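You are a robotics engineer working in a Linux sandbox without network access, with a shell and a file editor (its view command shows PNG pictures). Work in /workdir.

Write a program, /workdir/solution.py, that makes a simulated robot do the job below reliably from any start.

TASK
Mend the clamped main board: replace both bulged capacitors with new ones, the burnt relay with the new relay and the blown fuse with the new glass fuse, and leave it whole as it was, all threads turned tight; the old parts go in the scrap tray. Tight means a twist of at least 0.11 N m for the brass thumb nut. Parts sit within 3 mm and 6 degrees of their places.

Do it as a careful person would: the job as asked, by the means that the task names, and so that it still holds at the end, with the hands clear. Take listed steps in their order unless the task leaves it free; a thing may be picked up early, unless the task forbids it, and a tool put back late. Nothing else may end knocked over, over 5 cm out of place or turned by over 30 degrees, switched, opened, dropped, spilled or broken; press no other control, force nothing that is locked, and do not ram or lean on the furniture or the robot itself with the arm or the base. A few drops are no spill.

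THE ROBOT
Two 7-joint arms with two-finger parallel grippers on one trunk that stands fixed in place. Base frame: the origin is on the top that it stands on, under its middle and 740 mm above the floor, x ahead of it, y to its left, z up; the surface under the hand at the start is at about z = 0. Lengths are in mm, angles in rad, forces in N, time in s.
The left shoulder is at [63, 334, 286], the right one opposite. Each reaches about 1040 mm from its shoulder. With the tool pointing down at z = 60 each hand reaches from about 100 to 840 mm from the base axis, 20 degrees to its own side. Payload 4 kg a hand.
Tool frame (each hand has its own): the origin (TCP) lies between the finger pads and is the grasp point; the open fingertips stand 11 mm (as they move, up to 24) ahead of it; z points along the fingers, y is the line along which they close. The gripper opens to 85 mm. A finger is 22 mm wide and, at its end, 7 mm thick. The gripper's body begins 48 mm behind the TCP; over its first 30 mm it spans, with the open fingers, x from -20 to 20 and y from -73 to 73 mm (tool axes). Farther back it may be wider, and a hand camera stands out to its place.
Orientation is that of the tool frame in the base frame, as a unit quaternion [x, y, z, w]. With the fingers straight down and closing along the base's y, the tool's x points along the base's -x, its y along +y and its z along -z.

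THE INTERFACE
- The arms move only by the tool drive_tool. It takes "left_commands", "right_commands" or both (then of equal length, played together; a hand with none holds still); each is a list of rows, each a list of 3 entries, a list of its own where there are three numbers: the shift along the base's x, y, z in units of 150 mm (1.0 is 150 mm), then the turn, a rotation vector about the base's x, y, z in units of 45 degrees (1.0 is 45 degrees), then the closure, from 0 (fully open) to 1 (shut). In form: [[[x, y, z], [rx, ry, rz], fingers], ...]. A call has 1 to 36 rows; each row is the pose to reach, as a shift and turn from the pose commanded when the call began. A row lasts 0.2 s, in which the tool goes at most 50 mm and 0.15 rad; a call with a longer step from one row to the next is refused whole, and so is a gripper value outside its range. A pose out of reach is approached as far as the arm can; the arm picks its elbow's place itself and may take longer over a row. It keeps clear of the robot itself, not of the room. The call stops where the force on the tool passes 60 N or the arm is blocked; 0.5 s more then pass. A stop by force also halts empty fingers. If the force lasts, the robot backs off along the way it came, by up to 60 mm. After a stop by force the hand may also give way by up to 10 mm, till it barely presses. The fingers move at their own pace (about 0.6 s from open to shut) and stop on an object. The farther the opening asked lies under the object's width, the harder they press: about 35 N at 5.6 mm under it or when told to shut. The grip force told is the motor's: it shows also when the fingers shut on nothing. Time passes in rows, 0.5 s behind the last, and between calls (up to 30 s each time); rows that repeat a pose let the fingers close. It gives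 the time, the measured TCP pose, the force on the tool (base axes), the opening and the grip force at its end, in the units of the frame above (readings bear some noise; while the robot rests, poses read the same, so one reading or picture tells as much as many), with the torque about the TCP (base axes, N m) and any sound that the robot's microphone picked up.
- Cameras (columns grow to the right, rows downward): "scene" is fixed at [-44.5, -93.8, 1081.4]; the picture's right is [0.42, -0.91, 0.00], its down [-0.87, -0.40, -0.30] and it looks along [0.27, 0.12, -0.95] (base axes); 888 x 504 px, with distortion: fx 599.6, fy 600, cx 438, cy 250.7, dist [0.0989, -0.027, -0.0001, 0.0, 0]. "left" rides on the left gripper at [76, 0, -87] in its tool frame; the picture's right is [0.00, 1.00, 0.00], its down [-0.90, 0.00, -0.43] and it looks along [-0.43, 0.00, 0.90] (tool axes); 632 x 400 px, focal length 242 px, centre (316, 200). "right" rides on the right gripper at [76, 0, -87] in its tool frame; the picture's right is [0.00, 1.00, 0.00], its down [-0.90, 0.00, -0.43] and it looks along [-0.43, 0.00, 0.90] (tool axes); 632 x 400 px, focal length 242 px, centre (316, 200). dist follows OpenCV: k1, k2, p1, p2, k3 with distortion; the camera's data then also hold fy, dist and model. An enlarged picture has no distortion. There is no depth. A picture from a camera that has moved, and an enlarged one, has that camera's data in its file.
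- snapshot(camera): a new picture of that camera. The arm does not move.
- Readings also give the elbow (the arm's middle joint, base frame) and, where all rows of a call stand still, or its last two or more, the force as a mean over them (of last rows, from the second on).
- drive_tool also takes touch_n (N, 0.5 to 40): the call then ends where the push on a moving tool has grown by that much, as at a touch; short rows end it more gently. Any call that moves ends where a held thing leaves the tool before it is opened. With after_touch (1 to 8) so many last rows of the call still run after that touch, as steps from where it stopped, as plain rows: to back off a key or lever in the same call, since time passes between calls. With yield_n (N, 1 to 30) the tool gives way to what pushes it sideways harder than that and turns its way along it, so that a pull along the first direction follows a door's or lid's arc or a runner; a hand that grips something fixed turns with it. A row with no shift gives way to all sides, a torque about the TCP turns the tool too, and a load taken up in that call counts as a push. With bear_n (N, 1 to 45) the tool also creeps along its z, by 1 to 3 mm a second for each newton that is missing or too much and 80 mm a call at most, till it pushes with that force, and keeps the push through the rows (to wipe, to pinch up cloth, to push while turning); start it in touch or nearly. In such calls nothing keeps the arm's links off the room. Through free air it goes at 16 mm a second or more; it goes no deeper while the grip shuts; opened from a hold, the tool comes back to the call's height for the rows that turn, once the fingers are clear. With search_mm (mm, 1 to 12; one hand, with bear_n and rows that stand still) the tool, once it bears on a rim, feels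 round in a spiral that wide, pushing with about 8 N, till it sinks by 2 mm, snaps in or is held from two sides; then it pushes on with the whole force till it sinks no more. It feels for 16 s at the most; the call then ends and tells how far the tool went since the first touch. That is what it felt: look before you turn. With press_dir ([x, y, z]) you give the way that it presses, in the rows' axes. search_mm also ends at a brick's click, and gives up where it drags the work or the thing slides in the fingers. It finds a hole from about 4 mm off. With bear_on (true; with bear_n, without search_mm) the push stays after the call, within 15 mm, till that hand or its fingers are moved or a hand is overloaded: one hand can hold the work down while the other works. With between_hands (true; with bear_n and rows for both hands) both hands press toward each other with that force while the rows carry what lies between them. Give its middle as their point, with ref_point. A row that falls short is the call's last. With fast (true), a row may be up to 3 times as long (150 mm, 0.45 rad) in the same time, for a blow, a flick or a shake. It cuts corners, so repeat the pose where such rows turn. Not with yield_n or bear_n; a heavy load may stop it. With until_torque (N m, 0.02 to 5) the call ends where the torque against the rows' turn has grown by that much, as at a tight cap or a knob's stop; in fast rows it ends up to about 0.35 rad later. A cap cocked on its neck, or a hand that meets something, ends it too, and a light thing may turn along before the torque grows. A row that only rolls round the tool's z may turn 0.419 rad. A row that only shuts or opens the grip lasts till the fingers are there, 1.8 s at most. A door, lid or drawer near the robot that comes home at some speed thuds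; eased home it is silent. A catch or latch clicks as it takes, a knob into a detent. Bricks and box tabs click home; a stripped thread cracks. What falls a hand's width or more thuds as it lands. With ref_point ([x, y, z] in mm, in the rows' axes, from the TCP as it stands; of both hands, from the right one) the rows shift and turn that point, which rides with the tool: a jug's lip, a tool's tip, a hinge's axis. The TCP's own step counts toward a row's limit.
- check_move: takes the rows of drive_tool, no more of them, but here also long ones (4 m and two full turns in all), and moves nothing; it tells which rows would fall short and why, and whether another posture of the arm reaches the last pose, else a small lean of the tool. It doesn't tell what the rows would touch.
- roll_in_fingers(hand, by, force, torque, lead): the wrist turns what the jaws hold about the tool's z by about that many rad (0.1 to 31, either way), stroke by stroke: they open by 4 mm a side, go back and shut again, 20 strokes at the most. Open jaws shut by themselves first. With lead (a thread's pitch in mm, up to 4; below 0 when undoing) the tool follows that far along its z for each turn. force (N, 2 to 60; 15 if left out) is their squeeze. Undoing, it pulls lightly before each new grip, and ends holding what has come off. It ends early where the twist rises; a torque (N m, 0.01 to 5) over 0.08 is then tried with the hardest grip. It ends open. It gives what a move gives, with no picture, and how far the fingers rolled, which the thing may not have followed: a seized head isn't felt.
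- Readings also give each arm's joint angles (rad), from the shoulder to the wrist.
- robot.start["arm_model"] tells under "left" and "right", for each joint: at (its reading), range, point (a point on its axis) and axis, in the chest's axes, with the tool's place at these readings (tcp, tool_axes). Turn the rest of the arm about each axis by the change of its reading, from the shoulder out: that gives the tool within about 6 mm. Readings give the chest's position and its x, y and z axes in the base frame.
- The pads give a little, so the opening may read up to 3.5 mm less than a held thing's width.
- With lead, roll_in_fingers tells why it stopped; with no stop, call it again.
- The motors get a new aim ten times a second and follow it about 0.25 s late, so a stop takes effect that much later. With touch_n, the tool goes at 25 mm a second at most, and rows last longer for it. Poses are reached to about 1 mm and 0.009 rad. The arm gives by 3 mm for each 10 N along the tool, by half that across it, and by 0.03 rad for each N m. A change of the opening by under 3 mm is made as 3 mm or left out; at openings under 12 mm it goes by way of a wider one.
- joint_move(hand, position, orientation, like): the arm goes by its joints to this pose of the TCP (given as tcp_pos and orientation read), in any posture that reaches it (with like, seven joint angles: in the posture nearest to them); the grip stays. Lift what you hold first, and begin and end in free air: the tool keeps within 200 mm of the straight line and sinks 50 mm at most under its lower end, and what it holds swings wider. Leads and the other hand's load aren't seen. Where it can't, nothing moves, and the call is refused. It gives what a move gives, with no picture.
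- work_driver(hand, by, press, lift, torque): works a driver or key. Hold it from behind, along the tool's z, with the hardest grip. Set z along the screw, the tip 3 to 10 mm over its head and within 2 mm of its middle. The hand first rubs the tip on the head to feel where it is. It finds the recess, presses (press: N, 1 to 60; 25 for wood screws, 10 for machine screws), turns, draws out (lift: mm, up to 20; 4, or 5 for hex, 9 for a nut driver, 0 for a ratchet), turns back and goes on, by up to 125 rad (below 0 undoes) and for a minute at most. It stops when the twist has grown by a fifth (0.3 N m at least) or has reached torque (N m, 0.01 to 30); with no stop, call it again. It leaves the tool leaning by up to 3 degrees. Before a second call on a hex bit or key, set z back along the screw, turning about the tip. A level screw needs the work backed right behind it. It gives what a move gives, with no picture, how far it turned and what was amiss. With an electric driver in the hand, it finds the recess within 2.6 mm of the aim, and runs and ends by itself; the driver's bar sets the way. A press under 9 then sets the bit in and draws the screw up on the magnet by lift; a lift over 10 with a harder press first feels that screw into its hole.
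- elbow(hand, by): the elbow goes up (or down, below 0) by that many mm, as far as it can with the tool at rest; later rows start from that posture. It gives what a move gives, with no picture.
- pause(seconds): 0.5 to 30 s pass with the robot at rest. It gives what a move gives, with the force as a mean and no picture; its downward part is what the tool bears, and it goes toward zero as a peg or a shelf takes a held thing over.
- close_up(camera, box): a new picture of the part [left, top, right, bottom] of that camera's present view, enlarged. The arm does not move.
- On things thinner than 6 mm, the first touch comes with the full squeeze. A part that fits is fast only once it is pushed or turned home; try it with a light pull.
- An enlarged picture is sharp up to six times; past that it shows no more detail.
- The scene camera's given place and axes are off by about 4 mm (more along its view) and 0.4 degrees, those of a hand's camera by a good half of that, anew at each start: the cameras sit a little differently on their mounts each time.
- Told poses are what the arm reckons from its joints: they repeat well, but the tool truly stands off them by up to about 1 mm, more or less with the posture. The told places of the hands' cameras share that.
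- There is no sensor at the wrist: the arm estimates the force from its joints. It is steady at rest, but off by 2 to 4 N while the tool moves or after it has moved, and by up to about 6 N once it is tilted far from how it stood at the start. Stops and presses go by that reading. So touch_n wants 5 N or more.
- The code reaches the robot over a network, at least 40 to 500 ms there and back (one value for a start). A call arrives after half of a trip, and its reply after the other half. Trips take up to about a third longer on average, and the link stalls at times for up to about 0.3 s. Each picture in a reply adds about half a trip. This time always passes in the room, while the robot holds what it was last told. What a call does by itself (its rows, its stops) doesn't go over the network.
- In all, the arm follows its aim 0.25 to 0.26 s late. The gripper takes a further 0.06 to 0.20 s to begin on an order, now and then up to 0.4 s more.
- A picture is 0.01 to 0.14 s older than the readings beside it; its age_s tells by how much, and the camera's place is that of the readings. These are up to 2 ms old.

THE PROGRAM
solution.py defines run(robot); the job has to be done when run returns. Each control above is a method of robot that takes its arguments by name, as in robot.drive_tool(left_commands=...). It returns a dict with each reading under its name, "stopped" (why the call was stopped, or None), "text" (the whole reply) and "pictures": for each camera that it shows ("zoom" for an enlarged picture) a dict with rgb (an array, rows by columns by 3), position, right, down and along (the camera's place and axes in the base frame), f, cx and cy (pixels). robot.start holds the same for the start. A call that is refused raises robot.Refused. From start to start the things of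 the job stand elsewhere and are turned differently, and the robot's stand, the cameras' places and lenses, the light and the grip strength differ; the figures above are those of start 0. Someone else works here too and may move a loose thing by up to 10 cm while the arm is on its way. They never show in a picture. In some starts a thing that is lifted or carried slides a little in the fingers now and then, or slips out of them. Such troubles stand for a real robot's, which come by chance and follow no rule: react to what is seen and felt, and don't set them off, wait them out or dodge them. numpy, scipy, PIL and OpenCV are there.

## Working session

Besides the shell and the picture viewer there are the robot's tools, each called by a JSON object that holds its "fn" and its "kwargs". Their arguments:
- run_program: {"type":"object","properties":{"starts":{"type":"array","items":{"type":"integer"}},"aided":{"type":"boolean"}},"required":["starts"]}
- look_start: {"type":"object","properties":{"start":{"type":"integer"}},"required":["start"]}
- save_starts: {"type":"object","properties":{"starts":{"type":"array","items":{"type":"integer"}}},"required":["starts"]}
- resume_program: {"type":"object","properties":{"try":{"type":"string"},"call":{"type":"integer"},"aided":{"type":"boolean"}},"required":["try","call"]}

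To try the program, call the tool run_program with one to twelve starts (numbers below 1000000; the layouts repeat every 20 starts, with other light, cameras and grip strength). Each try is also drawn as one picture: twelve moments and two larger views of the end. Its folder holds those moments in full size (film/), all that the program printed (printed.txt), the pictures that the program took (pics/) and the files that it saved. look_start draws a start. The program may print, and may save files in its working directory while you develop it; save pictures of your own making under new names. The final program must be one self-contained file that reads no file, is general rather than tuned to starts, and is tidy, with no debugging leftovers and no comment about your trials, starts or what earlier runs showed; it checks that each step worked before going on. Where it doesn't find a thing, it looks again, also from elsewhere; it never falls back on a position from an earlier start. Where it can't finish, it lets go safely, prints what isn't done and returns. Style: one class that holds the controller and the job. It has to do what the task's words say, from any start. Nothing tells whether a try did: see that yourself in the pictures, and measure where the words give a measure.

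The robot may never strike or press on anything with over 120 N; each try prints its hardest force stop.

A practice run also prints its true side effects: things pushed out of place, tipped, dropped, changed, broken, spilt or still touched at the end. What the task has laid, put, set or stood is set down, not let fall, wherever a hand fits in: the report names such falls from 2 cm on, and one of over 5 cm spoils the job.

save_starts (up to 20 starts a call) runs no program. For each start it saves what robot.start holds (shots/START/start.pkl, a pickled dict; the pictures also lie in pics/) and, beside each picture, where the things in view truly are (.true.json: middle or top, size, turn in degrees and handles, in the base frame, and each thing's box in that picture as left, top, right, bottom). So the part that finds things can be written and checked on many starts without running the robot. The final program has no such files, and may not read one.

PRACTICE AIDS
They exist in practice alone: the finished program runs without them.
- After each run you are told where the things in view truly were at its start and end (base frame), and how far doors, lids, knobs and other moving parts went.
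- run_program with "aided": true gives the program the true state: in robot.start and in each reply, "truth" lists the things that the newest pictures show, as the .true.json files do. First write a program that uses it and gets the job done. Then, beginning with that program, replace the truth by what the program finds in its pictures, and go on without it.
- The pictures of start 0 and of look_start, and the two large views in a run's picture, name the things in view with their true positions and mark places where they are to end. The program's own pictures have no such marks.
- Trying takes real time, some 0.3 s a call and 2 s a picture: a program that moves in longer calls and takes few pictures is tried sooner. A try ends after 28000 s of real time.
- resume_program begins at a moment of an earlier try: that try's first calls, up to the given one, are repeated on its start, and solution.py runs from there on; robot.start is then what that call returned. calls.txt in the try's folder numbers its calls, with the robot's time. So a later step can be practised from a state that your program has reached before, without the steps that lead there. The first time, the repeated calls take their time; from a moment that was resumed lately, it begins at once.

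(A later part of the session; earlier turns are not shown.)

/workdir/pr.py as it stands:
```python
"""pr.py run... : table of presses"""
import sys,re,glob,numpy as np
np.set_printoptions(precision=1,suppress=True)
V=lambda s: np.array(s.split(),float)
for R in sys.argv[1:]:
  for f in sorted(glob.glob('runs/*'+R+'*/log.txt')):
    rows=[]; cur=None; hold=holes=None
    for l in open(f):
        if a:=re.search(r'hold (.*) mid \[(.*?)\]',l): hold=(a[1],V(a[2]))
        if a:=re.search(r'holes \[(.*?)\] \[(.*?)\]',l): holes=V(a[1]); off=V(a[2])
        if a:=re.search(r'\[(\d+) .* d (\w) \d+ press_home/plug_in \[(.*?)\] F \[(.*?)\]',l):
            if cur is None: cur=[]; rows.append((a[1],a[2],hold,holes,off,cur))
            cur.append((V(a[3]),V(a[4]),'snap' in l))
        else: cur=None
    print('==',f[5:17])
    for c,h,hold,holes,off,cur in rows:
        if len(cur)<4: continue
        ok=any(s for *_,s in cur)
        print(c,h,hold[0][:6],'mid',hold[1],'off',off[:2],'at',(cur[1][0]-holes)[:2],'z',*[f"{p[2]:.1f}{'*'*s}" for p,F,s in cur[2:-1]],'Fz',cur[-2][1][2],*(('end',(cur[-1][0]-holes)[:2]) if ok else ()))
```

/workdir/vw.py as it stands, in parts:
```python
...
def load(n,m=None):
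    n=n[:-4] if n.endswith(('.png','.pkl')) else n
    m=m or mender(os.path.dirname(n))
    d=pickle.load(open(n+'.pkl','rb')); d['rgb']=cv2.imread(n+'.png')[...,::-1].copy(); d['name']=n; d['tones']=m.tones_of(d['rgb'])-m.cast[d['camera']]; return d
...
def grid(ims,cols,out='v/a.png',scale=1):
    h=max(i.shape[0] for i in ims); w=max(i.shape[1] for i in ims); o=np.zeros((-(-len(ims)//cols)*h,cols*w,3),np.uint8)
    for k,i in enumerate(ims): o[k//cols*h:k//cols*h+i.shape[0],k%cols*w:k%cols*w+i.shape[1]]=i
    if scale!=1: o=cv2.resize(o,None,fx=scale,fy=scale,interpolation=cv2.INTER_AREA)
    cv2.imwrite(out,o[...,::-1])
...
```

```bash
cd /workdir; export OMP_NUM_THREADS=1; python3 h1.py; python3 pr.py 018 | head -80
```

```text
408 l ok old 3.0 new -0.4 d [ 1.8  0.1 -3.4] rot [-0.2 -2.5  0. ] tilt -1.6 [4.8 7.3 3.8]
408 l -- old 5.3 new 3.0 d [ 1.9 -0.1 -2.5] rot [-0.1 -2.7 -1.5] tilt -1.0 [4.7 4.7 2.2]
408 l ok old 3.0 new 0.7 d [ 1.4  0.1 -2.3] rot [ 0.1 -2.6  1. ] tilt 2.2 [4.5 7.1 3. ]
409 r -- old 2.8 new 0.7 d [ 1.7 -0.3 -2.1] rot [-0.  -1.9 -1. ] tilt 0.7 [6.1 9.6 6.1]
409 r ok old 3.4 new 0.6 d [ 1.1 -0.3 -2.8] rot [ 0.  -1.7 -0.5] tilt 2.0 [5.9 9.4 5.8]
409 l ok old 3.7 new 0.1 d [ 1.6 -0.7 -3.5] rot [ 0.1 -2.5  0. ] tilt 2.0 [5.7 6.5 3.6]
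412 r -- old 6.6 new 3.2 d [ 1.4  0.  -3.5] rot [ 0.2 -0.5 -0.5] tilt -1.8 [6.6 6.4 8. ]
412 r -- old 5.0 new 1.0 d [ 1.9 -0.1 -4. ] rot [ 0.2 -0.7  1.5] tilt 0.3 [7.  6.5 8.4]
412 r -- old 5.7 new 0.6 d [ 3.6 -0.5 -4.9] rot [ 0.2 -0.8  1. ] tilt 4.0 [7.2 6.4 8.8]
412 r -- old 7.0 new -0.0 d [ 3.2 -0.2 -6.9] rot [-0.4 -2.1 -0.5] tilt 4.3 [7.3 8.6 9. ]
412 r -- old 10.0 new 0.5 d [ 4.7  0.4 -9.3] rot [-0.4 -4.1  1. ] tilt 6.9 [7.3 6.8 9.7]
412 r -- old 12.0 new 0.6 d [  5.4  -0.2 -10.9] rot [ 0.2 -4.5  0. ] tilt 8.8 [7.4 7.3 9.8]
412 r -- old 12.0 new 0.4 d [  5.7  -0.5 -10.9] rot [ 0.2 -4.2 -1.5] tilt 11.0 [7.2 8.2 9.3]
412 r -- old 14.8 new 2.7 d [  6.1   0.1 -11. ] rot [ 1.3 -2.6 -5.4] tilt 14.2 [4.  8.6 5. ]
412 r -- old 14.2 new -0.1 d [  6.9   0.4 -12.8] rot [ 0.9 -3.1 -3.4] tilt 17.1 [3.3 9.8 3.9]
412 r -- old 13.9 new -0.2 d [  7.2   0.5 -12.1] rot [-1.  -5.6  2.8] tilt 22.2 [6.2 9.8 4.6]
412 r ok old 11.7 new 0.8 d [ 5.6  0.8 -9.3] rot [-0.5 -3.2 -1.3] tilt 23.1 [6.8 8.6 6. ]
412 r ok old 3.9 new 0.3 d [ 1.6  0.1 -3.7] rot [ 0.1 -2.4 -0.5] tilt -0.0 [6.5 5.1 8.1]
413 l -- old 2.1 new 0.6 d [ 1.8  0.  -1.6] rot [0.3 0.4 0.5] tilt -1.6 [6.9 7.2 9.2]
413 l ok old 2.2 new 1.0 d [ 0.9 -0.6 -1.1] rot [0.3 0.9 0.5] tilt 0.8 [6.9 5.5 9.1]
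413 l ok old 2.0 new 1.1 d [ 0.6 -0.2 -1. ] rot [ 0.2  0.3 -0. ] tilt -3.7 [7.  5.3 9.8]
415 r -- old 3.8 new 0.6 d [ 1.4  0.7 -3.1] rot [-0.3 -2.1 -0.5] tilt 2.2 [6.  9.6 3. ]
415 r -- old 2.8 new -0.1 d [ 1.9  0.3 -2.8] rot [-0.1 -2.3 -1.5] tilt 3.0 [6.2 9.8 3.2]
415 r -- old 3.0 new -0.6 d [ 1.5 -0.2 -3.4] rot [-0.4 -2.4  2. ] tilt 4.6 [ 6.3 10.3  3.1]
415 r -- old 7.1 new 2.9 d [ 1.8  0.2 -4.1] rot [-0.5 -2.7  1.5] tilt 4.3 [ 6.1 10.1  1.8]
415 r -- old 4.6 new 0.5 d [ 2.7 -0.5 -3.8] rot [-0.3 -2.4  0.5] tilt 6.9 [6.  9.8 2.1]
415 r -- old 4.5 new 0.3 d [ 2.4 -0.3 -3.9] rot [ 0.1 -2.5 -1. ] tilt 8.6 [5.6 9.8 1.4]
415 r -- old 4.4 new -1.0 d [ 2.5 -0.2 -5. ] rot [-0.4 -3.   3. ] tilt 8.7 [ 5.8 10.   0.7]
415 r -- old 4.0 new -1.2 d [ 2.8 -0.3 -4.7] rot [ 0.2 -3.1 -1.5] tilt 8.6 [5.8 9.8 1. ]
415 r -- old 5.1 new 0.1 d [ 2.7 -0.3 -4.5] rot [ 0.2 -2.8 -0.5] tilt 10.0 [ 5.9 10.1  1.6]
415 r -- old 5.1 new 0.1 d [ 2.5 -0.5 -4.4] rot [ 0.1 -2.4 -0.5] tilt 11.7 [6.1 9.9 1.8]
415 r -- old 3.4 new -0.5 d [ 3.   0.2 -3.2] rot [-0.2 -2.4 -0.5] tilt 11.5 [6.5 9.5 1. ]
415 r -- old 3.5 new -0.8 d [ 2.3  0.  -3.8] rot [ 0.  -2.4 -1. ] tilt 11.5 [6.1 9.8 1.3]
415 r -- old 5.0 new 0.2 d [ 3.1 -0.5 -4.1] rot [ 0.2 -2.5 -1. ] tilt 12.2 [6.1 9.6 1.6]
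415 r -- old 4.2 new -0.4 d [ 2.8 -0.1 -4.1] rot [ 0.3 -2.1 -1. ] tilt 11.9 [6.2 9.5 0.7]
415 r -- old 5.3 new 0.2 d [ 2.3 -0.  -4.6] rot [-0.6 -2.4  0.9] tilt 11.9 [6.  9.3 0.7]
415 r -- old 5.3 new 0.1 d [ 2.3 -0.4 -4.7] rot [-0.3 -2.7  0.4] tilt 12.4 [6.2 9.5 1.4]
415 r -- old 6.5 new 1.0 d [ 1.9  0.3 -5.1] rot [-0.6 -2.6  1.4] tilt 13.3 [6.3 9.3 1.7]
415 r -- old 8.4 new 2.8 d [ 2.3  0.6 -5.1] rot [-0.9 -2.6  0.8] tilt 13.1 [6.  9.  1.2]
415 r -- old 6.4 new 0.4 d [ 2.7  0.6 -5.3] rot [-0.2 -2.6 -1.1] tilt 15.0 [6.5 9.1 2.1]
415 r -- old 9.6 new 3.2 d [ 2.9 -0.  -5.6] rot [-0.5 -2.2  0.4] tilt 15.9 [6.8 9.  2.2]
415 r -- old 6.2 new -0.3 d [ 2.7  0.7 -5.8] rot [-0.6 -2.8 -0.2] tilt 15.3 [6.4 8.7 0.8]
415 r -- old 5.9 new -0.3 d [ 3.7 -0.3 -5.3] rot [-0.1 -2.5 -1.1] tilt 15.2 [6.3 8.7 1.5]
415 r -- old 6.3 new 0.7 d [ 3.3 -0.7 -4.7] rot [-0.6 -2.5  0.4] tilt 16.8 [6.6 8.7 2.6]
415 r -- old 7.0 new 0.4 d [ 3.5 -0.6 -5.6] rot [-1.5 -2.5  2.7] tilt 18.1 [6.5 8.2 2.1]
415 r ok old 6.4 new 0.3 d [ 3.5 -0.2 -5.1] rot [-0.6 -2.5  1.4] tilt 17.6 [6.2 8.  1.7]
415 l ok old 3.8 new -0.2 d [ 1.7  0.3 -3.8] rot [-0.  -2.7  0. ] tilt 2.1 [4.9 5.1 2.2]
416 r -- old 1.9 new 0.9 d [ 0.5  0.3 -1. ] rot [0.2 0.6 1. ] tilt -0.8 [6.5 7.5 6.3]
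416 r -- old 5.0 new 4.0 d [ 1.7  0.1 -1. ] rot [-0.   0.1 -1. ] tilt 0.6 [7.  6.6 7.8]
416 r -- old 1.4 new 1.2 d [ 0.6  0.4 -0.1] rot [-0.   0.2  1. ] tilt 4.8 [7.2 7.1 7.4]
416 r ok old 2.2 new 1.5 d [ 0.7 -0.  -0.7] rot [0.1 0.5 1. ] tilt 7.1 [6.9 8.3 8.8]
416 r ok old 3.2 new 1.0 d [ 1.7  0.2 -2.3] rot [-0.4 -1.7 -0. ] tilt -0.5 [5.7 5.9 7.1]
417 l -- old 0.3 new -0.3 d [ 0.2 -0.1 -0.6] rot [-0.1  0.8 -3. ] tilt -1.2 [6.4 6.6 6.4]
417 l -- old -0.9 new -0.9 d [0.6 0.1 0. ] rot [0.3 0.8 4.5] tilt -2.1 [6.  6.7 5.2]
417 l -- old 2.2 new 0.2 d [ 1.7  0.  -1.9] rot [ 0.2 -0.1 -0. ] tilt -0.7 [6.7 4.9 9.2]
417 l ok old 2.6 new 0.8 d [ 0.7  0.2 -1.8] rot [ 0.1 -0.8  0. ] tilt -0.7 [7.  6.2 8.4]
418 l -- old 3.8 new 0.5 d [ 1.9 -0.1 -3.2] rot [-0.2 -2.2 -0.5] tilt 2.2 [5.8 9.3 1.7]
418 l ok old 4.0 new 0.4 d [ 1.8 -0.5 -3.3] rot [-0.2 -2.4 -0.5] tilt 5.4 [5.6 8.9 2. ]
418 r -- old 0.2 new -0.4 d [ 1.4  0.1 -0.7] rot [ 0.   0.5 -7. ] tilt 2.1 [4.8 6.6 2.1]
418 r -- old 3.7 new 0.2 d [ 1.4 -0.6 -3.3] rot [  0.3  -2.3 -10. ] tilt 4.4 [4.5 5.5 1.9]
418 r -- old 3.8 new -0.8 d [ 1.7 -0.2 -4.3] rot [ 0.5 -2.5 -5.5] tilt 6.1 [5.  5.5 2.1]
418 r -- old 4.3 new -0.1 d [ 2.1 -0.1 -4. ] rot [  0.5  -2.4 -10. ] tilt 6.1 [4.4 4.9 1.5]
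418 r -- old 4.2 new -0.6 d [ 1.8 -0.  -4.4] rot [ 1.3 -2.5 -9.4] tilt 9.1 [4.8 6.2 0.9]
418 r -- old 4.1 new -0.5 d [ 1.6 -0.5 -4.3] rot [ 0.9 -2.5 -8.5] tilt 9.1 [4.7 7.  0.3]
418 r -- old 4.2 new -0.5 d [ 2.5  0.3 -4.2] rot [ 0.3 -2.4 -5. ] tilt 8.3 [4.6 6.5 0.6]
418 r -- old 4.4 new -0.4 d [ 2.1  0.2 -4.4] rot [  1.   -2.8 -10.5] tilt 8.3 [4.6 6.5 0.9]
418 r -- old 4.3 new 0.0 d [ 1.9  0.1 -3.9] rot [ 1.  -2.7 -5.9] tilt 8.2 [4.8 7.1 0.6]
418 r -- old 5.0 new 0.5 d [ 2.1  0.1 -4. ] rot [ 1.  -2.6 -7.9] tilt 9.0 [4.3 5.1 0.6]
418 r -- old 4.3 new -0.8 d [ 1.9  0.2 -4.8] rot [  2.   -2.6 -12.3] tilt 9.5 [4.5 6.5 0.2]
418 r -- old 5.1 new -0.3 d [ 2.2 -0.1 -4.9] rot [  2.2  -2.8 -14.3] tilt 9.5 [4.7 7.3 0.2]
418 r -- old 5.0 new -0.0 d [ 1.8 -0.1 -4.6] rot [ 0.9 -2.9 -4.9] tilt 9.6 [4.9 7.4 0.4]
418 r -- old 4.5 new -0.4 d [ 1.5 -0.  -4.6] rot [  1.6  -2.8 -11.9] tilt 7.9 [4.7 6.3 0.6]
418 r -- old 4.4 new -0.6 d [ 2.8 -0.5 -4.4] rot [  2.4  -2.8 -15.8] tilt 9.7 [4.7 6.6 0. ]
418 r -- old 3.8 new -1.1 d [ 2.1  0.  -4.4] rot [  2.1  -2.8 -14.9] tilt 9.8 [ 4.7  7.  -0. ]
418 r -- old 1.6 new -2.5 d [ 2.  -0.3 -3.7] rot [  1.6  -2.5 -10.9] tilt 9.7 [4.4 6.7 0. ]
418 r -- old 1.1 new -3.4 d [ 3.1  0.2 -3.9] rot [ 1.4 -2.8 -9.9] tilt 10.1 [4.6 6.3 0.1]
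418 r -- old 4.7 new -0.5 d [ 3.1 -0.3 -4.4] rot [  2.4  -2.5 -11.2] tilt 13.6 [5.  6.3 1. ]
418 r -- old 3.3 new -2.0 d [ 2.6 -0.3 -4.6] rot [ 2.  -2.5 -8.8] tilt 14.0 [5.  7.1 1.3]
418 r -- old 3.9 new -0.9 d [ 3.2  0.4 -4.1] rot [ 1.  -2.4 -5.4] tilt 12.4 [4.7 6.8 0.3]
418 r -- old 4.7 new -0.5 d [ 2.5  0.2 -4.6] rot [  2.5  -2.6 -12.8] tilt 12.3 [5.  7.2 0.4]
418 r -- old 5.7 new 0.2 d [ 1.7  0.4 -5. ] rot [ 1.7 -2.5 -9.4] tilt 12.5 [5.  7.3 0.9]
418 r -- old 5.8 new -0.2 d [ 2.6  0.3 -5.4] rot [  2.   -2.5 -10.3] tilt 12.4 [5.  7.4 0.5]
418 r -- old 5.9 new -0.4 d [ 2.5  0.9 -5.7] rot [ 1.8 -2.4 -9.8] tilt 12.4 [4.8 6.7 0.5]
418 r -- old 4.8 new -2.1 d [ 3.1  0.1 -6.1] rot [ 1.1 -2.6 -6.9] tilt 12.9 [5.  7.2 0.6]
418 r -- old 5.2 new -1.2 d [ 1.9 -0.1 -6. ] rot [ 1.7 -2.5 -7.8] tilt 14.3 [5.1 7.  1.2]
418 r -- old 6.4 new -0.4 d [ 2.7  0.1 -6.2] rot [ 1.5 -2.8 -7.9] tilt 12.5 [ 5.1  7.3 -0.1]
418 r -- old 4.1 new -0.3 d [ 2.3  0.7 -3.9] rot [  2.3  -2.3 -11.3] tilt 12.4 [4.9 7.  0.8]
418 r -- old 3.9 new 0.1 d [ 2.6  0.  -3.1] rot [ 1.5 -2.1 -8.9] tilt 12.3 [5.2 7.5 0.6]
418 r -- old 4.0 new -0.3 d [ 1.9  0.3 -3.9] rot [ 0.3 -2.4 -1.5] tilt 12.5 [5.  7.2 0.5]
418 r -- old 3.5 new -1.4 d [ 2.7  0.7 -4.3] rot [ 0.3 -2.2 -3. ] tilt 12.4 [4.8 6.  0.4]
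418 r -- old 4.0 new -0.8 d [ 1.9  0.  -4.3] rot [ 0.4 -2.1 -2. ] tilt 13.6 [4.6 6.1 0.6]
418 r -- old 4.7 new 0.1 d [ 2.3  0.8 -4. ] rot [ 0.3 -2.1 -2.5] tilt 13.5 [4.6 6.1 0.3]
418 r -- old 4.5 new -0.5 d [ 2.8  0.6 -4.3] rot [ 0.4 -2.  -2.5] tilt 13.5 [4.7 6.2 0.4]
418 r -- old 3.4 new -2.6 d [ 3.8 -0.  -5.1] rot [ 0.8 -2.5 -3.4] tilt 13.5 [4.8 6.7 0.2]
418 r -- old 5.3 new 0.1 d [ 2.6 -0.1 -4.5] rot [ 0.6 -2.3 -2.4] tilt 14.9 [4.7 6.4 1.4]
418 r -- old 4.4 new -1.2 d [ 3.5 -0.1 -4.7] rot [  2.7  -2.6 -10.7] tilt 15.2 [5.  6.7 0.3]
418 r -- old 6.3 new 0.3 d [ 3.3  0.5 -5.1] rot [ 2.4 -2.7 -8.7] tilt 15.9 [5.3 7.2 0.2]
418 r -- old 12.3 new 5.1 d [ 4.3 -0.2 -5.8] rot [ 0.1 -2.4  0.5] tilt 19.6 [5.9 6.9 2.6]
418 r -- old 7.3 new 0.5 d [ 3.9 -0.7 -5.5] rot [ 0.2 -2.8  0.6] tilt 19.3 [5.4 6.9 1.3]
418 r -- old 6.3 new -0.3 d [ 3.7  0.  -5.5] rot [ 0.4 -2.4 -0.4] tilt 19.2 [5.4 6.6 1.5]
419 l ok old 2.3 new 0.9 d [ 1.2  0.3 -1.4] rot [ 0.1 -0.3 -0.5] tilt -0.5 [6.7 6.1 9. ]
419 l ok old 2.5 new -0.5 d [ 1.2  0.  -3. ] rot [-0.1 -2.7  0. ] tilt -3.3 [4.8 5.1 4.7]
== 018_start408
260 l first  mid [-0.9 -0.3 24.5] off [0.2 0.2] at [-0.1 -2.8] z 81.4 80.6 78.6 76.9* Fz 19.2 end [-1.2 -2.2]
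349 l second mid [-1.8 -0.1 24.7] off [-0.2 -0.2] at [ 0.1 -3.4] z 82.4 81.8 81.0 79.7 Fz 17.5
360 l second mid [-1.5 -0.2 24.6] off [-0.1  0.1] at [-0.3 -1.4] z 82.1 81.1 79.6 77.1* Fz 17.0 end [-0.5 -1.6]
453 l new re mid [-2.1  0.2 24.6] off [-0.1  0.2] at [0.2 1.8] z 76.1 74.4 73.2 70.8* Fz 14.8 end [-0.1  2.2]
== 018_start409
255 r first  mid [-1.2  0.3 22. ] off [0. 0.] at [ 0.5 -2. ] z 79.6 79.6 79.5 79.5 Fz 18.4
266 r first  mid [-1.5  0.6 22.5] off [-0.3  0.1] at [ 0.8 -1.5] z 79.7 77.6 76.5 74.6* Fz 15.4 end [ 0.4 -1.2]
334 l second mid [-0.1  0.8 24.2] off [-0.3 -0.1] at [ 0.5 -0.5] z 81.0 80.5 80.3 76.0* Fz 12.3 end [ 0.4 -0.2]
430 l new re mid [ 0.6 -0.1 24.6] off [-0.  -0.2] at [-0.1  0.8] z 76.3 74.9 74.0 71.2* Fz 16.0 end [-0.2  0.8]
== 018_start410
== 018_start411
== 018_start412
239 r first  mid [-1.8  1.  26.5] off [0.5 0.1] at [-1.2  2.3] z 83.1 82.2 82.1 80.2 Fz 16.6
251 r first  mid [-2.4  1.  27.2] off [0.4 0.3] at [-0.4  2.1] z 84.5 82.7 82.6 82.0 Fz 18.7
262 r first  mid [-4.6  1.3 28. ] off [ 0.4 -0. ] at [-0.7  4.1] z 84.6 83.1 83.1 83.1 Fz 18.7
274 r first  mid [-4.7  1.4 29.6] off [0.4 0.2] at [-2.   2.4] z 86.2 83.0 83.0 83.0 Fz 20.5
286 r first  mid [-7.5  0.8 31.8] off [ 0.5 -0. ] at [-1.1  5.8] z 88.3 82.7 82.7 82.7 Fz 19.4
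298 r first  mid [-8.4  1.2 33.5] off [0.5 0.1] at [-1.5  7.3] z 90.0 84.4 82.7 82.4 Fz 18.2
310 r first  mid [-8.7  1.3 33.5] off [0.4 0.1] at [-1.3  3.4] z 90.0 84.5 82.4 82.2 Fz 17.2
322 r first  mid [-10.2   0.7  34.8] off [0.3 0.2] at [-1.3  3.1] z 92.1 86.4 81.8 81.8 Fz 21.5
333 r first  mid [-10.    0.   34.7] off [0.4 0.3] at [-0.3  1.4] z 91.8 86.6 81.7 81.4 Fz 22.1
344 r first  mid [-10.6   0.8  32.8] off [0.8 0.2] at [-1.   1.7] z 90.6 85.0 81.1 81.0 Fz 18.4
356 r first  mid [-8.8  0.8 30.4] off [0.7 0.3] at [-1.7 -2.8] z 87.2 82.0 79.7 75.3* Fz 14.1 end [-1.3 -3.5]
428 r second mid [-2.3  0.9 26.4] off [0.6 0.2] at [-1.3  3.7] z 82.9 81.2 79.9 77.8* Fz 18.5 end [-1.3  3.5]
497 r new re mid [ 0.6 -0.3 25.3] off [0.5 0.1] at [-0.4 -0.2] z 76.4 74.7 71.3* Fz 12.2 end [-0.5  0.5]
== 018_start413
265 l first  mid [-1.6  0.9 24.6] off [0.5 0.6] at [-0.7  1.9] z 82.6 82.1 82.0 82.0 Fz 23.6
277 l first  mid [-1.1  0.9 24.1] off [0.2 0.5] at [-0.8  0.1] z 82.5 82.1 77.4* Fz 7.1 end [-0.5  0.1]
341 l second mid [ 0.8  0.7 23.3] off [0.2 0.2] at [-0.7  0.2] z 81.9 80.4 76.8* Fz 9.7 end [-1.   0.2]
437 r new re mid [-1.2  0.8 24. ] off [0.1 0.2] at [-0.3  2.1] z 75.0 73.5 72.6 70.2* Fz 16.2 end [-0.7  1. ]
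== 018_start414
== 018_start415
260 r first  mid [ 0.1 -0.8 23.5] off [-0.4  0.2] at [-0.4  0.4] z 81.0 80.8 80.1 79.9 Fz 14.8
272 r first  mid [-0.9 -0.4 23.3] off [-0.2  0.4] at [-0.2 -0.7] z 81.7 80.8 80.8 80.7 Fz 15.2
284 r first  mid [-0.8 -0.  23.6] off [-0.4  0.6] at [0.  0.2] z 82.2 80.7 80.7 80.6 Fz 13.8
296 r first  mid [-0.9 -0.6 24.2] off [-0.3  0.2] at [-0.2 -1.4] z 81.0 79.7 78.3 77.5 Fz 13.8
308 r first  mid [-2.   0.1 24.1] off [-0.1  0.5] at [0.1 0.1] z 80.7 79.7 79.7 79.7 Fz 14.4
320 r first  mid [-2.5 -0.1 23.8] off [-0.1  0.6] at [0.1 1.3] z 80.5 79.7 79.7 79.6 Fz 15.1
332 r first  mid [-2.6 -0.3 24.6] off [-0.3  0.6] at [-0.8 -1.7] z 80.9 80.8 80.8 80.8 Fz 15.0
344 r first  mid [-2.9 -0.4 24.1] off [-0.1  0.7] at [-0.5 -0.8] z 81.8 79.9 79.9 79.8 Fz 14.7
356 r first  mid [-2.9 -0.3 24.3] off [-0.1  0.4] at [-0.2  0.1] z 81.2 79.8 79.3 79.3 Fz 15.3
367 r first  mid [-2.7 -0.1 24.1] off [-0.2  0.5] at [-0.6  2.3] z 81.4 79.7 79.4 79.4 Fz 15.9
379 r first  mid [-2.9 -0.7 23.1] off [-0.1  0.4] at [-0.5  0. ] z 80.5 80.4 80.4 80.4 Fz 14.5
390 r first  mid [-2.6 -0.3 23.1] off [-0.3  0.4] at [-0.5  1.3] z 80.9 79.7 79.4 79.3 Fz 15.5
402 r first  mid [-3.4 -0.  23.8] off [-0.2  0.6] at [-0.2  1.9] z 80.6 79.3 79.0 79.0 Fz 15.0
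414 r first  mid [-2.7 -0.2 23.7] off [-0.2  0.4] at [-0.2 -0.1] z 80.0 80.0 80.0 80.0 Fz 14.0
426 r first  mid [-1.9 -0.4 24.4] off [-0.1  0.1] at [-0.  2.] z 80.8 79.3 78.8 78.8 Fz 16.5
438 r first  mid [-2.6 -0.1 24.2] off [-0.2  0.6] at [0.7 0.8] z 80.2 79.1 79.0 79.0 Fz 16.9
450 r first  mid [-2.4 -0.8 24.5] off [-0.   0.5] at [-0.4  2.6] z 80.6 79.0 78.6 78.5 Fz 16.3
462 r first  mid [-2.7 -0.9 24.4] off [-0.   0.5] at [-0.8  1. ] z 80.2 78.8 77.3 76.5 Fz 13.8
474 r first  mid [-3.3 -1.  24.7] off [-0.1  0.6] at [-0.8  2. ] z 81.2 79.1 79.1 78.1 Fz 16.5
486 r first  mid [-3.4 -0.4 25. ] off [-0.   0.3] at [0.2 4. ] z 81.0 78.5 78.3 76.0 Fz 12.8
498 r first  mid [-3.5 -0.8 25.1] off [-0.2  0.6] at [-0.2  0.9] z 80.9 79.6 79.6 79.6 Fz 16.4
510 r first  mid [-4.1 -0.  24.5] off [-0.3  0.4] at [-0.2  1.7] z 80.9 78.9 78.8 78.2 Fz 13.3
522 r first  mid [-4.2  0.6 24. ] off [-0.4  0.7] at [0.8 2.3] z 80.2 78.4 78.2 77.9 Fz 17.1
534 r first  mid [-4.5  0.1 24.8] off [-0.1  0.5] at [0.3 3.2] z 80.6 79.2 78.4 78.4 Fz 16.1
546 r first  mid [-4.2 -0.1 24.3] off [-0.3  0.4] at [-0.2  1.9] z 81.1 78.5 76.6 73.6* Fz 10.4 end [0.3 2.8]
620 l second mid [ 0.7 -0.7 23.6] off [-0.2 -0.1] at [-0.6  1. ] z 80.2 79.3 75.3* Fz 11.9 end [-0.7  0.6]
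686 r new re mid [-1.4 -0.7 22.6] off [-0.1 -0.1] at [-0.5 -1.4] z 74.8 73.7 72.7 69.8* Fz 11.7 end [-0.6 -1.2]
== 018_start416
269 r first  mid [ 0.1  0.9 24.9] off [ 0.2 -0. ] at [-0.6  0.4] z 83.7 83.5 82.8 82.8 Fz 17.9
280 r first  mid [-0.9  1.3 25.1] off [0.3 0.3] at [-1.3  0.6] z 83.2 82.9 82.5 80.3 Fz 14.0
291 r first  mid [-0.3  0.6 24. ] off [0.1 0.1] at [-0.6 -1.1] z 83.0 82.9 Fz 12.1
301 r first  mid [-1.   1.2 24.3] off [ 0.1 -0. ] at [-1.2 -2.8] z 82.8 82.2 82.1 77.5* Fz 7.9 end [-1.1 -3.2]
365 r second mid [-1.  -0.5 25.7] off [-0.2  0.1] at [-0.5 -2.1] z 83.0 82.1 80.0 77.8* Fz 15.6 end [-0.3 -1.3]
474 l new re mid [ 0.6  0.3 24.1] off [0.2 0.3] at [ 0.1 -0.5] z 75.8 75.2 73.5 70.1* Fz 15.5 end [-0.7 -0.4]
== 018_start417
233 l first  mid [ 0.4 -0.1 24.6] off [ 0.1 -0. ] at [ 0.1 -0.6] z 84.1 84.0 Fz 10.3
242 l first  mid [ 0.1 -0.1 24.2] off [0.  0.1] at [0.6 0.4] z 84.7 84.3 Fz 13.2
251 l first  mid [-1.4 -0.5 26.1] off [0.  0.1] at [0.6 2.7] z 84.4 84.4 84.4 84.4 Fz 22.7
263 l first  mid [-0.3 -0.6 25.5] off [-0.1  0.1] at [0.6 0. ] z 83.5 83.2 81.1 78.4* Fz 17.4 end [ 0.8 -0.1]
== 018_start418
333 l first  mid [ 1.   0.5 24.3] off [-0.1  0.1] at [0.6 0.9] z 82.1 80.9 80.6 80.2 Fz 24.1
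344 l first  mid [ 0.9  0.8 24.7] off [-0.1  0. ] at [0.9 2. ] z 81.2 80.2 80.0 76.0* Fz 13.7 end [0.9 2.7]
408 r second mid [ 2.9  0.4 21.8] off [-0.1  0.2] at [1.3 3.6] z 81.6 81.6 Fz 13.9
417 r second mid [ 1.4  0.9 23.4] off [-0.2  0.2] at [1.  1.5] z 80.1 80.1 80.1 80.1 Fz 17.3
428 r second mid [ 0.5  0.5 23.8] off [-0.2  0.1] at [0.5 2.6] z 81.5 81.5 80.6 79.3 Fz 15.4
440 r second mid [ 0.3  0.2 23.5] off [-0.  -0.1] at [0.1 0.9] z 80.3 79.6 79.6 79.6 Fz 19.1
452 r second mid [ 0.2  0.5 23.7] off [-0.3  0. ] at [0.5 2.5] z 79.8 79.8 79.8 79.8 Fz 16.9Exception ignored on flushing sys.stdout:
BrokenPipeError: [Errno 32] Broken pipe
```

```bash
cd /workdir; export OMP_NUM_THREADS=1; python3 - <<'E'
from vw import *
ims=pickle.load(open('v/ims.pkl','rb')); print(len(ims))
grid([ims[k] for k in (0,3,6,13,18,21,47,52,56,58,59,66)],6)
E
```

```text
102
```

View /workdir/v/a.png

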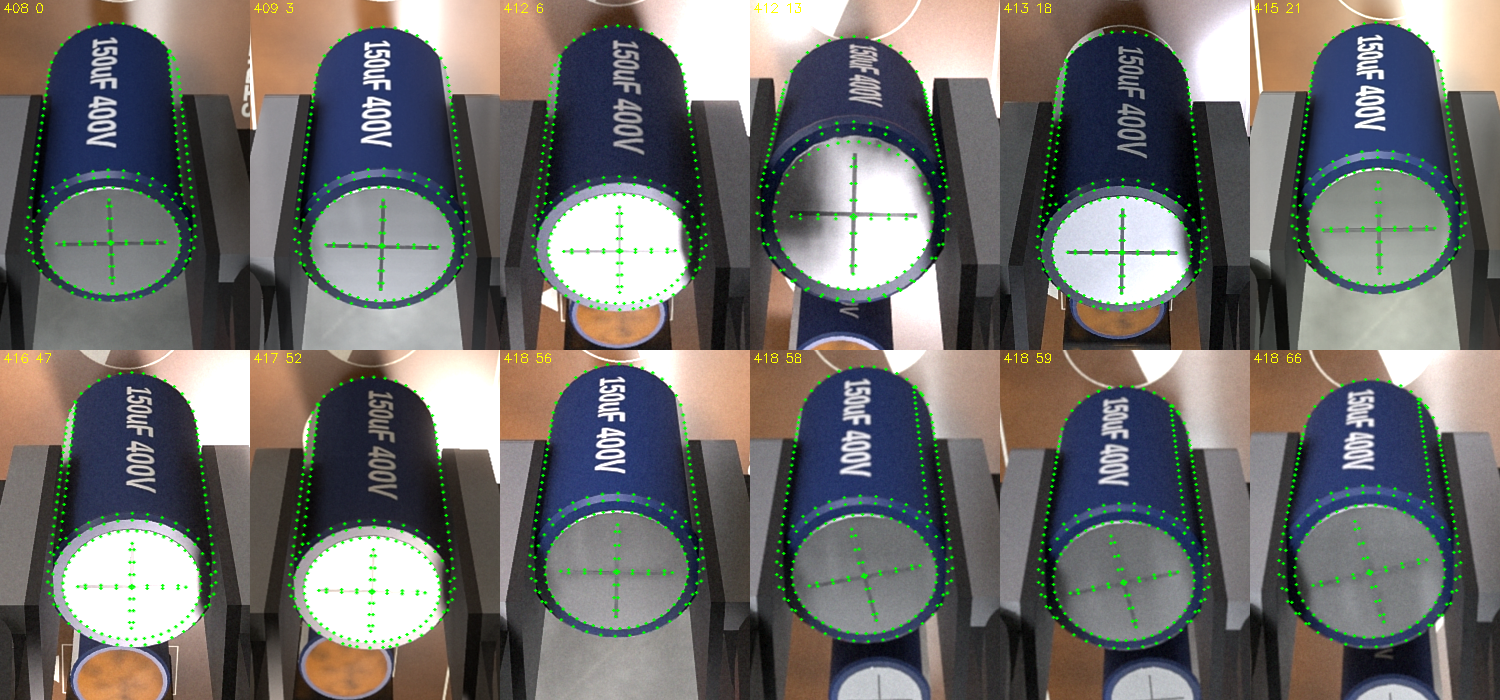

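```bash
cd /workdir; cat lg.py
```

```text
"""lg.py run from to [all] : compact log"""
import sys,re,glob
f=glob.glob('runs/*'+sys.argv[1]+'*/log.txt')[-1] if not sys.argv[1].startswith('runs') else sys.argv[1]+'/log.txt'
a,b=int(sys.argv[2]),int(sys.argv[3]); pat=sys.argv[4] if len(sys.argv)>4 else None
for l in open(f):
    m=re.match(r'\[(\d+) t=(\d+) r=(\d+)\]',l)
    if m and a<=int(m[1])<=b and (pat=='all' or (re.search(pat,l) if pat else (l[m.end():m.end()+3]!='   ' and ' pic ' not in l or 'STOP' in l or 'heard' in l))):
        l=re.sub(r'\s+',' ',l[m.end():]).replace('[ ','[').replace(' ]',']').replace('capacitor','cap')
        l=re.sub(r'STOP stopped in row (\d+) \(\w+ hand\): (.{0,42}).*?(heard.*)?$',r'STOP r\1 \2 \3',l)
        print(m[1],'t'+m[2],l.strip()[:230])
```

```bash
cd /workdir; grep -l "search_mm" *.py src_old*/*.py; grep -h -i "first touch\|spiral\|felt" runs/*/log.txt runs/*/printed.txt 2>/dev/null | cut -c1-330 | head -30
```

```text
e5.py
```

```bash
cd /workdir; python3 lg.py 018_start412 500 620 | cut -c1-200 | head -50; python3 lg.py 018_start412 500 560 'take|reach_for' | cut -c1-120 | head -40; ls runs/018_start412/state*
```

```text
501 t1114 d r 7 press_home/plug_in [190.5 25.1 71.3] F [-2.9 0.5 12.2] Tz 0.09 op 28.0 heard: snap
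504 t1117 STEP scrap blown fuse
513 t1141 glance blown fuse [-0.19 1.69 0.] [0. -0. 0.16] 0.48
518 t1148 d l 4 take/pick_up [146. 70.8 79.5] F [-0.9 1.1 -1.5] Tz -0.07 op 6.4 heard: pop
520 t1149 hold blown fuse mid [-8.67 -0.65 20.69] d [-0.18 -0.65 -0.1] [-0. -0.12 -0.26] 0.48
523 t1154 tray [319.96 329.49 -0.02] 0.64
525 t1162 hold blown fuse mid [-8.47 -0.14 20.69] d [0.21 0.51 -0.] [-0.38 0.13 0.18] 0.64
529 t1168 STEP fit new fuse blown fuse
535 t1186 glance new fuse [0.8 1.78 0.01] [-0.07 -0.02 -0.15] 0.44
542 t1195 hold new fuse mid [-8.6 0.65 20.85] d [-0.22 0.65 -0.27] [0.14 -0.19 -0.1] 0.44
542 t1195 TROUBLE NoWay('the left hand has no free way') fit/clip_in/approach
543 t1197 TROUBLE NoWay('the left hand has no free way') fit/clip_in/approach
543 t1197 TROUBLE NoWay('the left hand has no free way') fit/clip_in/approach
543 t1197 TROUBLE NoWay('the left hand has no free way') fit/clip_in/approach
543 t1197 TROUBLE NoWay('the left hand has no free way') fit/clip_in/approach
543 t1197 TROUBLE NoWay('the left hand has no free way') fit/clip_in/approach
543 t1197 STEP set_down left
545 t1223 hold new fuse mid [-8.67 -0.24 21.57] d [-0.07 -0.89 0.72] [-0.35 0.23 -0.16] 0.44
549 t1228 STEP rest left
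552 t1238 STEP set_down right
552 t1238 STEP rest right
507 t1124 d l 1 set_fingers/reach_for [381.2 484. 370.2] F [-0.9 0.7 -0.2] Tz 0.18 op 14.8
508 t1128 j l 0 approach/reach_for [514. 130. 388.3] F [-2.1 -0.4 -0.4] Tz 0.34 op 14.8
509 t1131 j l 0 approach/reach_for [442.9 -146.4 452.3] F [-1. 1.1 -0.6] Tz 0.22 op 14.8
510 t1135 j l 0 approach/reach_for [505.7 -196.4 333.1] F [-2.5 1.9 -0.6] Tz 0.08 op 14.8
511 t1138 j l 0 approach/reach_for [255.8 -63.1 153.1] F [-0.6 0. -0.7] Tz -0.02 op 14.8
512 t1140 j l 0 approach/reach_for [187.8 13.1 131.] F [0.8 -0.1 -0.5] Tz -0.01 op 14.8
513 t1141 j l 0 approach/reach_for [150.6 69.4 121.1] F [-0.6 0.2 0.] Tz 0.14 op 14.8
514 t1142 d l 1 reach_for/take [150.8 71. 121.] F [-0.8 0.2 -0.2] Tz 0.1 op 14.8
515 t1143 d l 2 reach_for/take [146.6 71.7 91.3] F [-1.3 0.7 -0.6] Tz 0.01 op 14.8
516 t1145 d l 5 reach_for/take [143.6 71.4 66.6] F [-0.5 0.4 -1.4] Tz -0.08 op 14.8
518 t1148 d l 4 take/pick_up [146. 70.8 79.5] F [-0.9 1.1 -1.5] Tz -0.07 op 6.4 heard: pop
519 t1149 d l 2 take/pick_up [150.1 71.2 121.5] F [-0.1 1. -0.6] Tz -0.11 op 6.4
530 t1170 d l 1 set_fingers/reach_for [343.4 357.2 88.6] F [-0.4 -0.7 1.] Tz 0.13 op 14.8
531 t1175 j l 0 approach/reach_for [371.8 315.2 226.] F [0.3 -0.4 -0.7] Tz -0.06 op 14.8
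532 t1178 j l 0 approach/reach_for [261.3 17.3 199.8] F [-0.9 0.6 -0.2] Tz 0.02 op 14.8
533 t1182 j l 0 approach/reach_for [345. -95.4 165.] F [0.1 1.4 -1.5] Tz 0.01 op 14.8
534 t1186 j l 0 approach/reach_for [143.6 -171.9 106.6] F [-1.3 -0.3 0.3] Tz 0.39 op 14.8
536 t1188 d l 1 reach_for/take [144.7 -169. 106.9] F [-1.9 0.1 -1.3] Tz 0.35 op 14.8
537 t1189 d l 2 reach_for/take [144.6 -169.4 76.7] F [-2.3 1.3 0.2] Tz 0.48 op 14.8
538 t1191 d l 5 reach_for/take [144.7 -170. 51.9] F [-2. 0.2 -0.3] Tz 0.31 op 14.8
540 t1194 d l 4 take/pick_up [144.6 -169.7 64.9] F [-0.8 -0.5 -0.6] Tz 0.15 op 6.4
541 t1195 d l 2 take/pick_up [144.5 -169.9 107.1] F [-0.6 1.6 -1.1] Tz 0.17 op 6.4
runs/018_start412/state_0.pkl
runs/018_start412/state_109.pkl
runs/018_start412/state_159.pkl
runs/018_start412/state_178.pkl
runs/018_start412/state_181.pkl
runs/018_start412/state_201.pkl
runs/018_start412/state_317.pkl
runs/018_start412/state_367.pkl
runs/018_start412/state_390.pkl
runs/018_start412/state_438.pkl
runs/018_start412/state_460.pkl
runs/018_start412/state_504.pkl
runs/018_start412/state_529.pkl
runs/018_start412/state_543.pkl
runs/018_start412/state_549.pkl
runs/018_start412/state_552.pkl
runs/018_start412/state_60.pkl
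```

```bash
cd /workdir; python3 lg.py 018_start414 20 400 | cut -c1-220 | head -70; ls runs/018_start414 | head -80 | tr '\n' ' '
```

```text
27 t88 best tray 1 [410.37 277.64 8.42] 0.66
27 t88 FOUND tray [419.84 278.89 14.] z [-0. -0. 1.] x [1. -0. 0.]
33 t96 best foam 1 [316.73 -231.67 5.35] 0.72
33 t96 FOUND foam [327.14 -231.28 10.] z [-0. 0. 1.] x [1. -0. 0.]
45 t120 best first new cap 2 [180.29 -243.99 12.35] 0.69
45 t120 FOUND first new cap [180.32 -244.36 10.95] z [-0.58 0.81 0.] x [-0.57 -0.41 0.71]
75 t177 best second new cap 2 [467.68 -59.11 12.4] 0.58
75 t177 FOUND second new cap [466.42 -59.14 11.07] z [-0.93 0.37 0.] x [0.37 0.93 -0.]
86 t201 best new relay 3 [325.53 -170.66 7.42] 0.63
86 t201 FOUND new relay [325.33 -171.23 7.12] z [-0.54 0.84 0.] x [0.84 0.54 -0.]
86 t201 STEP take_nut_off left nut
132 t350 hold left nut mid [-0.16 1.42 18.97] d [0.57 1.42 -1.04] [-0.16 0.87 0.16] 0.46
136 t356 STEP take_nut_off right nut
181 t485 d r 13 convey/approach [163.5 -32.3 98.9] F [-0.1 -0.4 -0.2] Tz -0.04 op 0.0 STOP r13 the held thing left the tool; the commande
181 t485 TROUBLE RuntimeError('the right nut slipped out of the right hand') take_nut_off/put_aside/put/approach/convey/glide/drive/play/check_hold
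191 t506 best right nut 2 [217.81 -37.63 18.79] 0.2
205 t533 best right nut 2 [298.93 -91.01 86.82] 0.12
233 t588 TROUBLE RuntimeError('the right nut is nowhere to be seen') take_nut_off/hold_upright/get_hold_of/pick_up/search/search
241 t606 best right nut 2 [219.92 -38.83 13.1] 0.34
241 t606 FOUND right nut [222.23 -39.17 9.2] z [-0.93 -0.38 -0.] x [-0.38 0.93 0.]
241 t606 TROUBLE RuntimeError('no hand can get at the right nut') take_nut_off/hold_upright/get_hold_of
250 t629 best right nut 2 [218.69 -37.08 22.92] 0.15
255 t645 best right nut 2 [218.66 -37.69 18.07] 0.24
269 t672 best right nut 2 [298.92 -91.13 87.13] 0.12
282 t702 best right nut 2 [308.95 -92.93 93.77] 0.12
292 t728 best right nut 2 [222.18 -30.48 26.88] 0.21
300 t747 TROUBLE RuntimeError('the right nut is nowhere to be seen') take_nut_off/hold_upright/get_hold_of/pick_up/search/search
307 t765 best right nut 2 [221.26 -39.29 10.75] 0.36
307 t765 FOUND right nut [222.64 -38.92 9.83] z [-0.92 -0.4 -0.06] x [0.39 -0.92 0.08]
307 t765 TROUBLE RuntimeError('no hand can get at the right nut') take_nut_off/hold_upright/get_hold_of
315 t788 best right nut 2 [218.23 -36.99 21.84] 0.15
319 t803 best right nut 2 [222.39 -39.49 9.24] 0.42
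319 t803 FOUND right nut [222.58 -39.02 9.24] z [-0.92 -0.4 0.] x [0.4 -0.92 0.]
319 t803 TROUBLE RuntimeError('no hand can get at the right nut') take_nut_off/hold_upright/get_hold_of
319 t803 STEP set_down left
319 t803 STEP rest left
319 t803 STEP set_down right
319 t803 STEP rest right
calls.txt film film.png log.txt pics printed.txt solution.py state_0.pkl state_136.pkl state_183.pkl state_233.pkl state_242.pkl state_300.pkl state_308.pkl state_319.pkl state_86.pkl v001_find_board_set_up.pkl v001_find_board_set_up.png v002_study_cover_set_up.pkl v002_study_cover_set_up.png v003_study_cover_set_up.pkl v003_study_cover_set_up.png v004_study_cover_set_up.pkl v004_study_cover_set_up.png v005_study_cover_set_up.pkl v005_study_cover_set_up.png v006_study_cover_set_up.pkl v006_study_cover_set_up.png v007_study_cover_set_up.pkl v007_study_cover_set_up.png v008_study_cover_set_up.pkl v008_study_cover_set_up.png v009_study_cover_set_up.pkl v009_study_cover_set_up.png v010_study_cover_set_up.pkl v010_study_cover_set_up.png v011_study_cover_set_up.pkl v011_study_cover_set_up.png v012_study_cover_set_up.pkl v012_study_cover_set_up.png v013_study_cover_set_up.pkl v013_study_cover_set_up.png v014_search_set_up.pkl v014_search_set_up.png v015_search_set_up.pkl v015_search_set_up.png v016_search_set_up.pkl v016_search_set_up.png v017_examine_set_up.pkl v017_examine_set_up.png v018_search_set_up.pkl v018_search_set_up.png v019_search_set_up.pkl v019_search_set_up.png v020_search_set_up.pkl v020_search_set_up.png v021_examine_set_up.pkl v021_examine_set_up.png v022_find_spare_fuse_set_up.pkl v022_find_spare_fuse_set_up.png v023_find_spare_fuse_set_up.pkl v023_find_spare_fuse_set_up.png v024_search_set_up.pkl v024_search_set_up.png v025_search_set_up.pkl v025_search_set_up.png v026_search_set_up.pkl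 v026_search_set_up.png v027_examine_set_up.pkl v027_examine_set_up.png v028_examine_set_up.pkl v028_examine_set_up.png v029_search_set_up.pkl v029_search_set_up.png v030_search_set_up.pkl v030_search_set_up.png v031_search_set_up.pkl v031_search_set_up.png v032_search_set_up.pkl v032_search_set_up.png 
```

```bash
cd /workdir; python3 lg.py 018_start414 170 320 'pic.*examine|convey|hold|best' | cut -c1-150 | head -60
```

```text
180 t481 d r 1 convey/approach [290.8 -59.9 142.9] F [-0.3 0.3 0.] Tz -0.14 op 18.8
181 t485 d r 13 convey/approach [163.5 -32.3 98.9] F [-0.1 -0.4 -0.2] Tz -0.04 op 0.0 STOP r13 the held thing left the tool; the commande
181 t485 TROUBLE RuntimeError('the right nut slipped out of the right hand') take_nut_off/put_aside/put/approach/convey/glide/drive/play/check_hold
189 t500 pic v050_examine_right_nut
191 t506 pic v051_examine_right_nut
191 t506 best right nut 2 [217.81 -37.63 18.79] 0.2
203 t527 pic v055_examine_right_nut
205 t533 pic v056_examine_right_nut
205 t533 best right nut 2 [298.93 -91.01 86.82] 0.12
233 t588 TROUBLE RuntimeError('the right nut is nowhere to be seen') take_nut_off/hold_upright/get_hold_of/pick_up/search/search
239 t597 pic v067_examine_right_nut
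241 t606 pic v068_examine_right_nut
241 t606 best right nut 2 [219.92 -38.83 13.1] 0.34
241 t606 TROUBLE RuntimeError('no hand can get at the right nut') take_nut_off/hold_upright/get_hold_of
248 t623 pic v072_examine_right_nut
250 t629 pic v073_examine_right_nut
250 t629 best right nut 2 [218.69 -37.08 22.92] 0.15
253 t638 pic v074_examine_right_nut
255 t645 pic v075_examine_right_nut
255 t645 best right nut 2 [218.66 -37.69 18.07] 0.24
267 t666 pic v079_examine_right_nut
269 t672 pic v080_examine_right_nut
269 t672 best right nut 2 [298.92 -91.13 87.13] 0.12
280 t696 pic v083_examine_right_nut
282 t702 pic v084_examine_right_nut
282 t702 best right nut 2 [308.95 -92.93 93.77] 0.12
290 t721 pic v087_examine_right_nut
292 t728 pic v088_examine_right_nut
292 t728 best right nut 2 [222.18 -30.48 26.88] 0.21
300 t747 TROUBLE RuntimeError('the right nut is nowhere to be seen') take_nut_off/hold_upright/get_hold_of/pick_up/search/search
305 t755 pic v095_examine_right_nut
307 t765 pic v096_examine_right_nut
307 t765 best right nut 2 [221.26 -39.29 10.75] 0.36
307 t765 TROUBLE RuntimeError('no hand can get at the right nut') take_nut_off/hold_upright/get_hold_of
313 t782 pic v100_examine_right_nut
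315 t788 pic v101_examine_right_nut
315 t788 best right nut 2 [218.23 -36.99 21.84] 0.15
317 t795 pic v102_examine_right_nut
319 t803 pic v103_examine_right_nut
319 t803 best right nut 2 [222.39 -39.49 9.24] 0.42
319 t803 TROUBLE RuntimeError('no hand can get at the right nut') take_nut_off/hold_upright/get_hold_of
```

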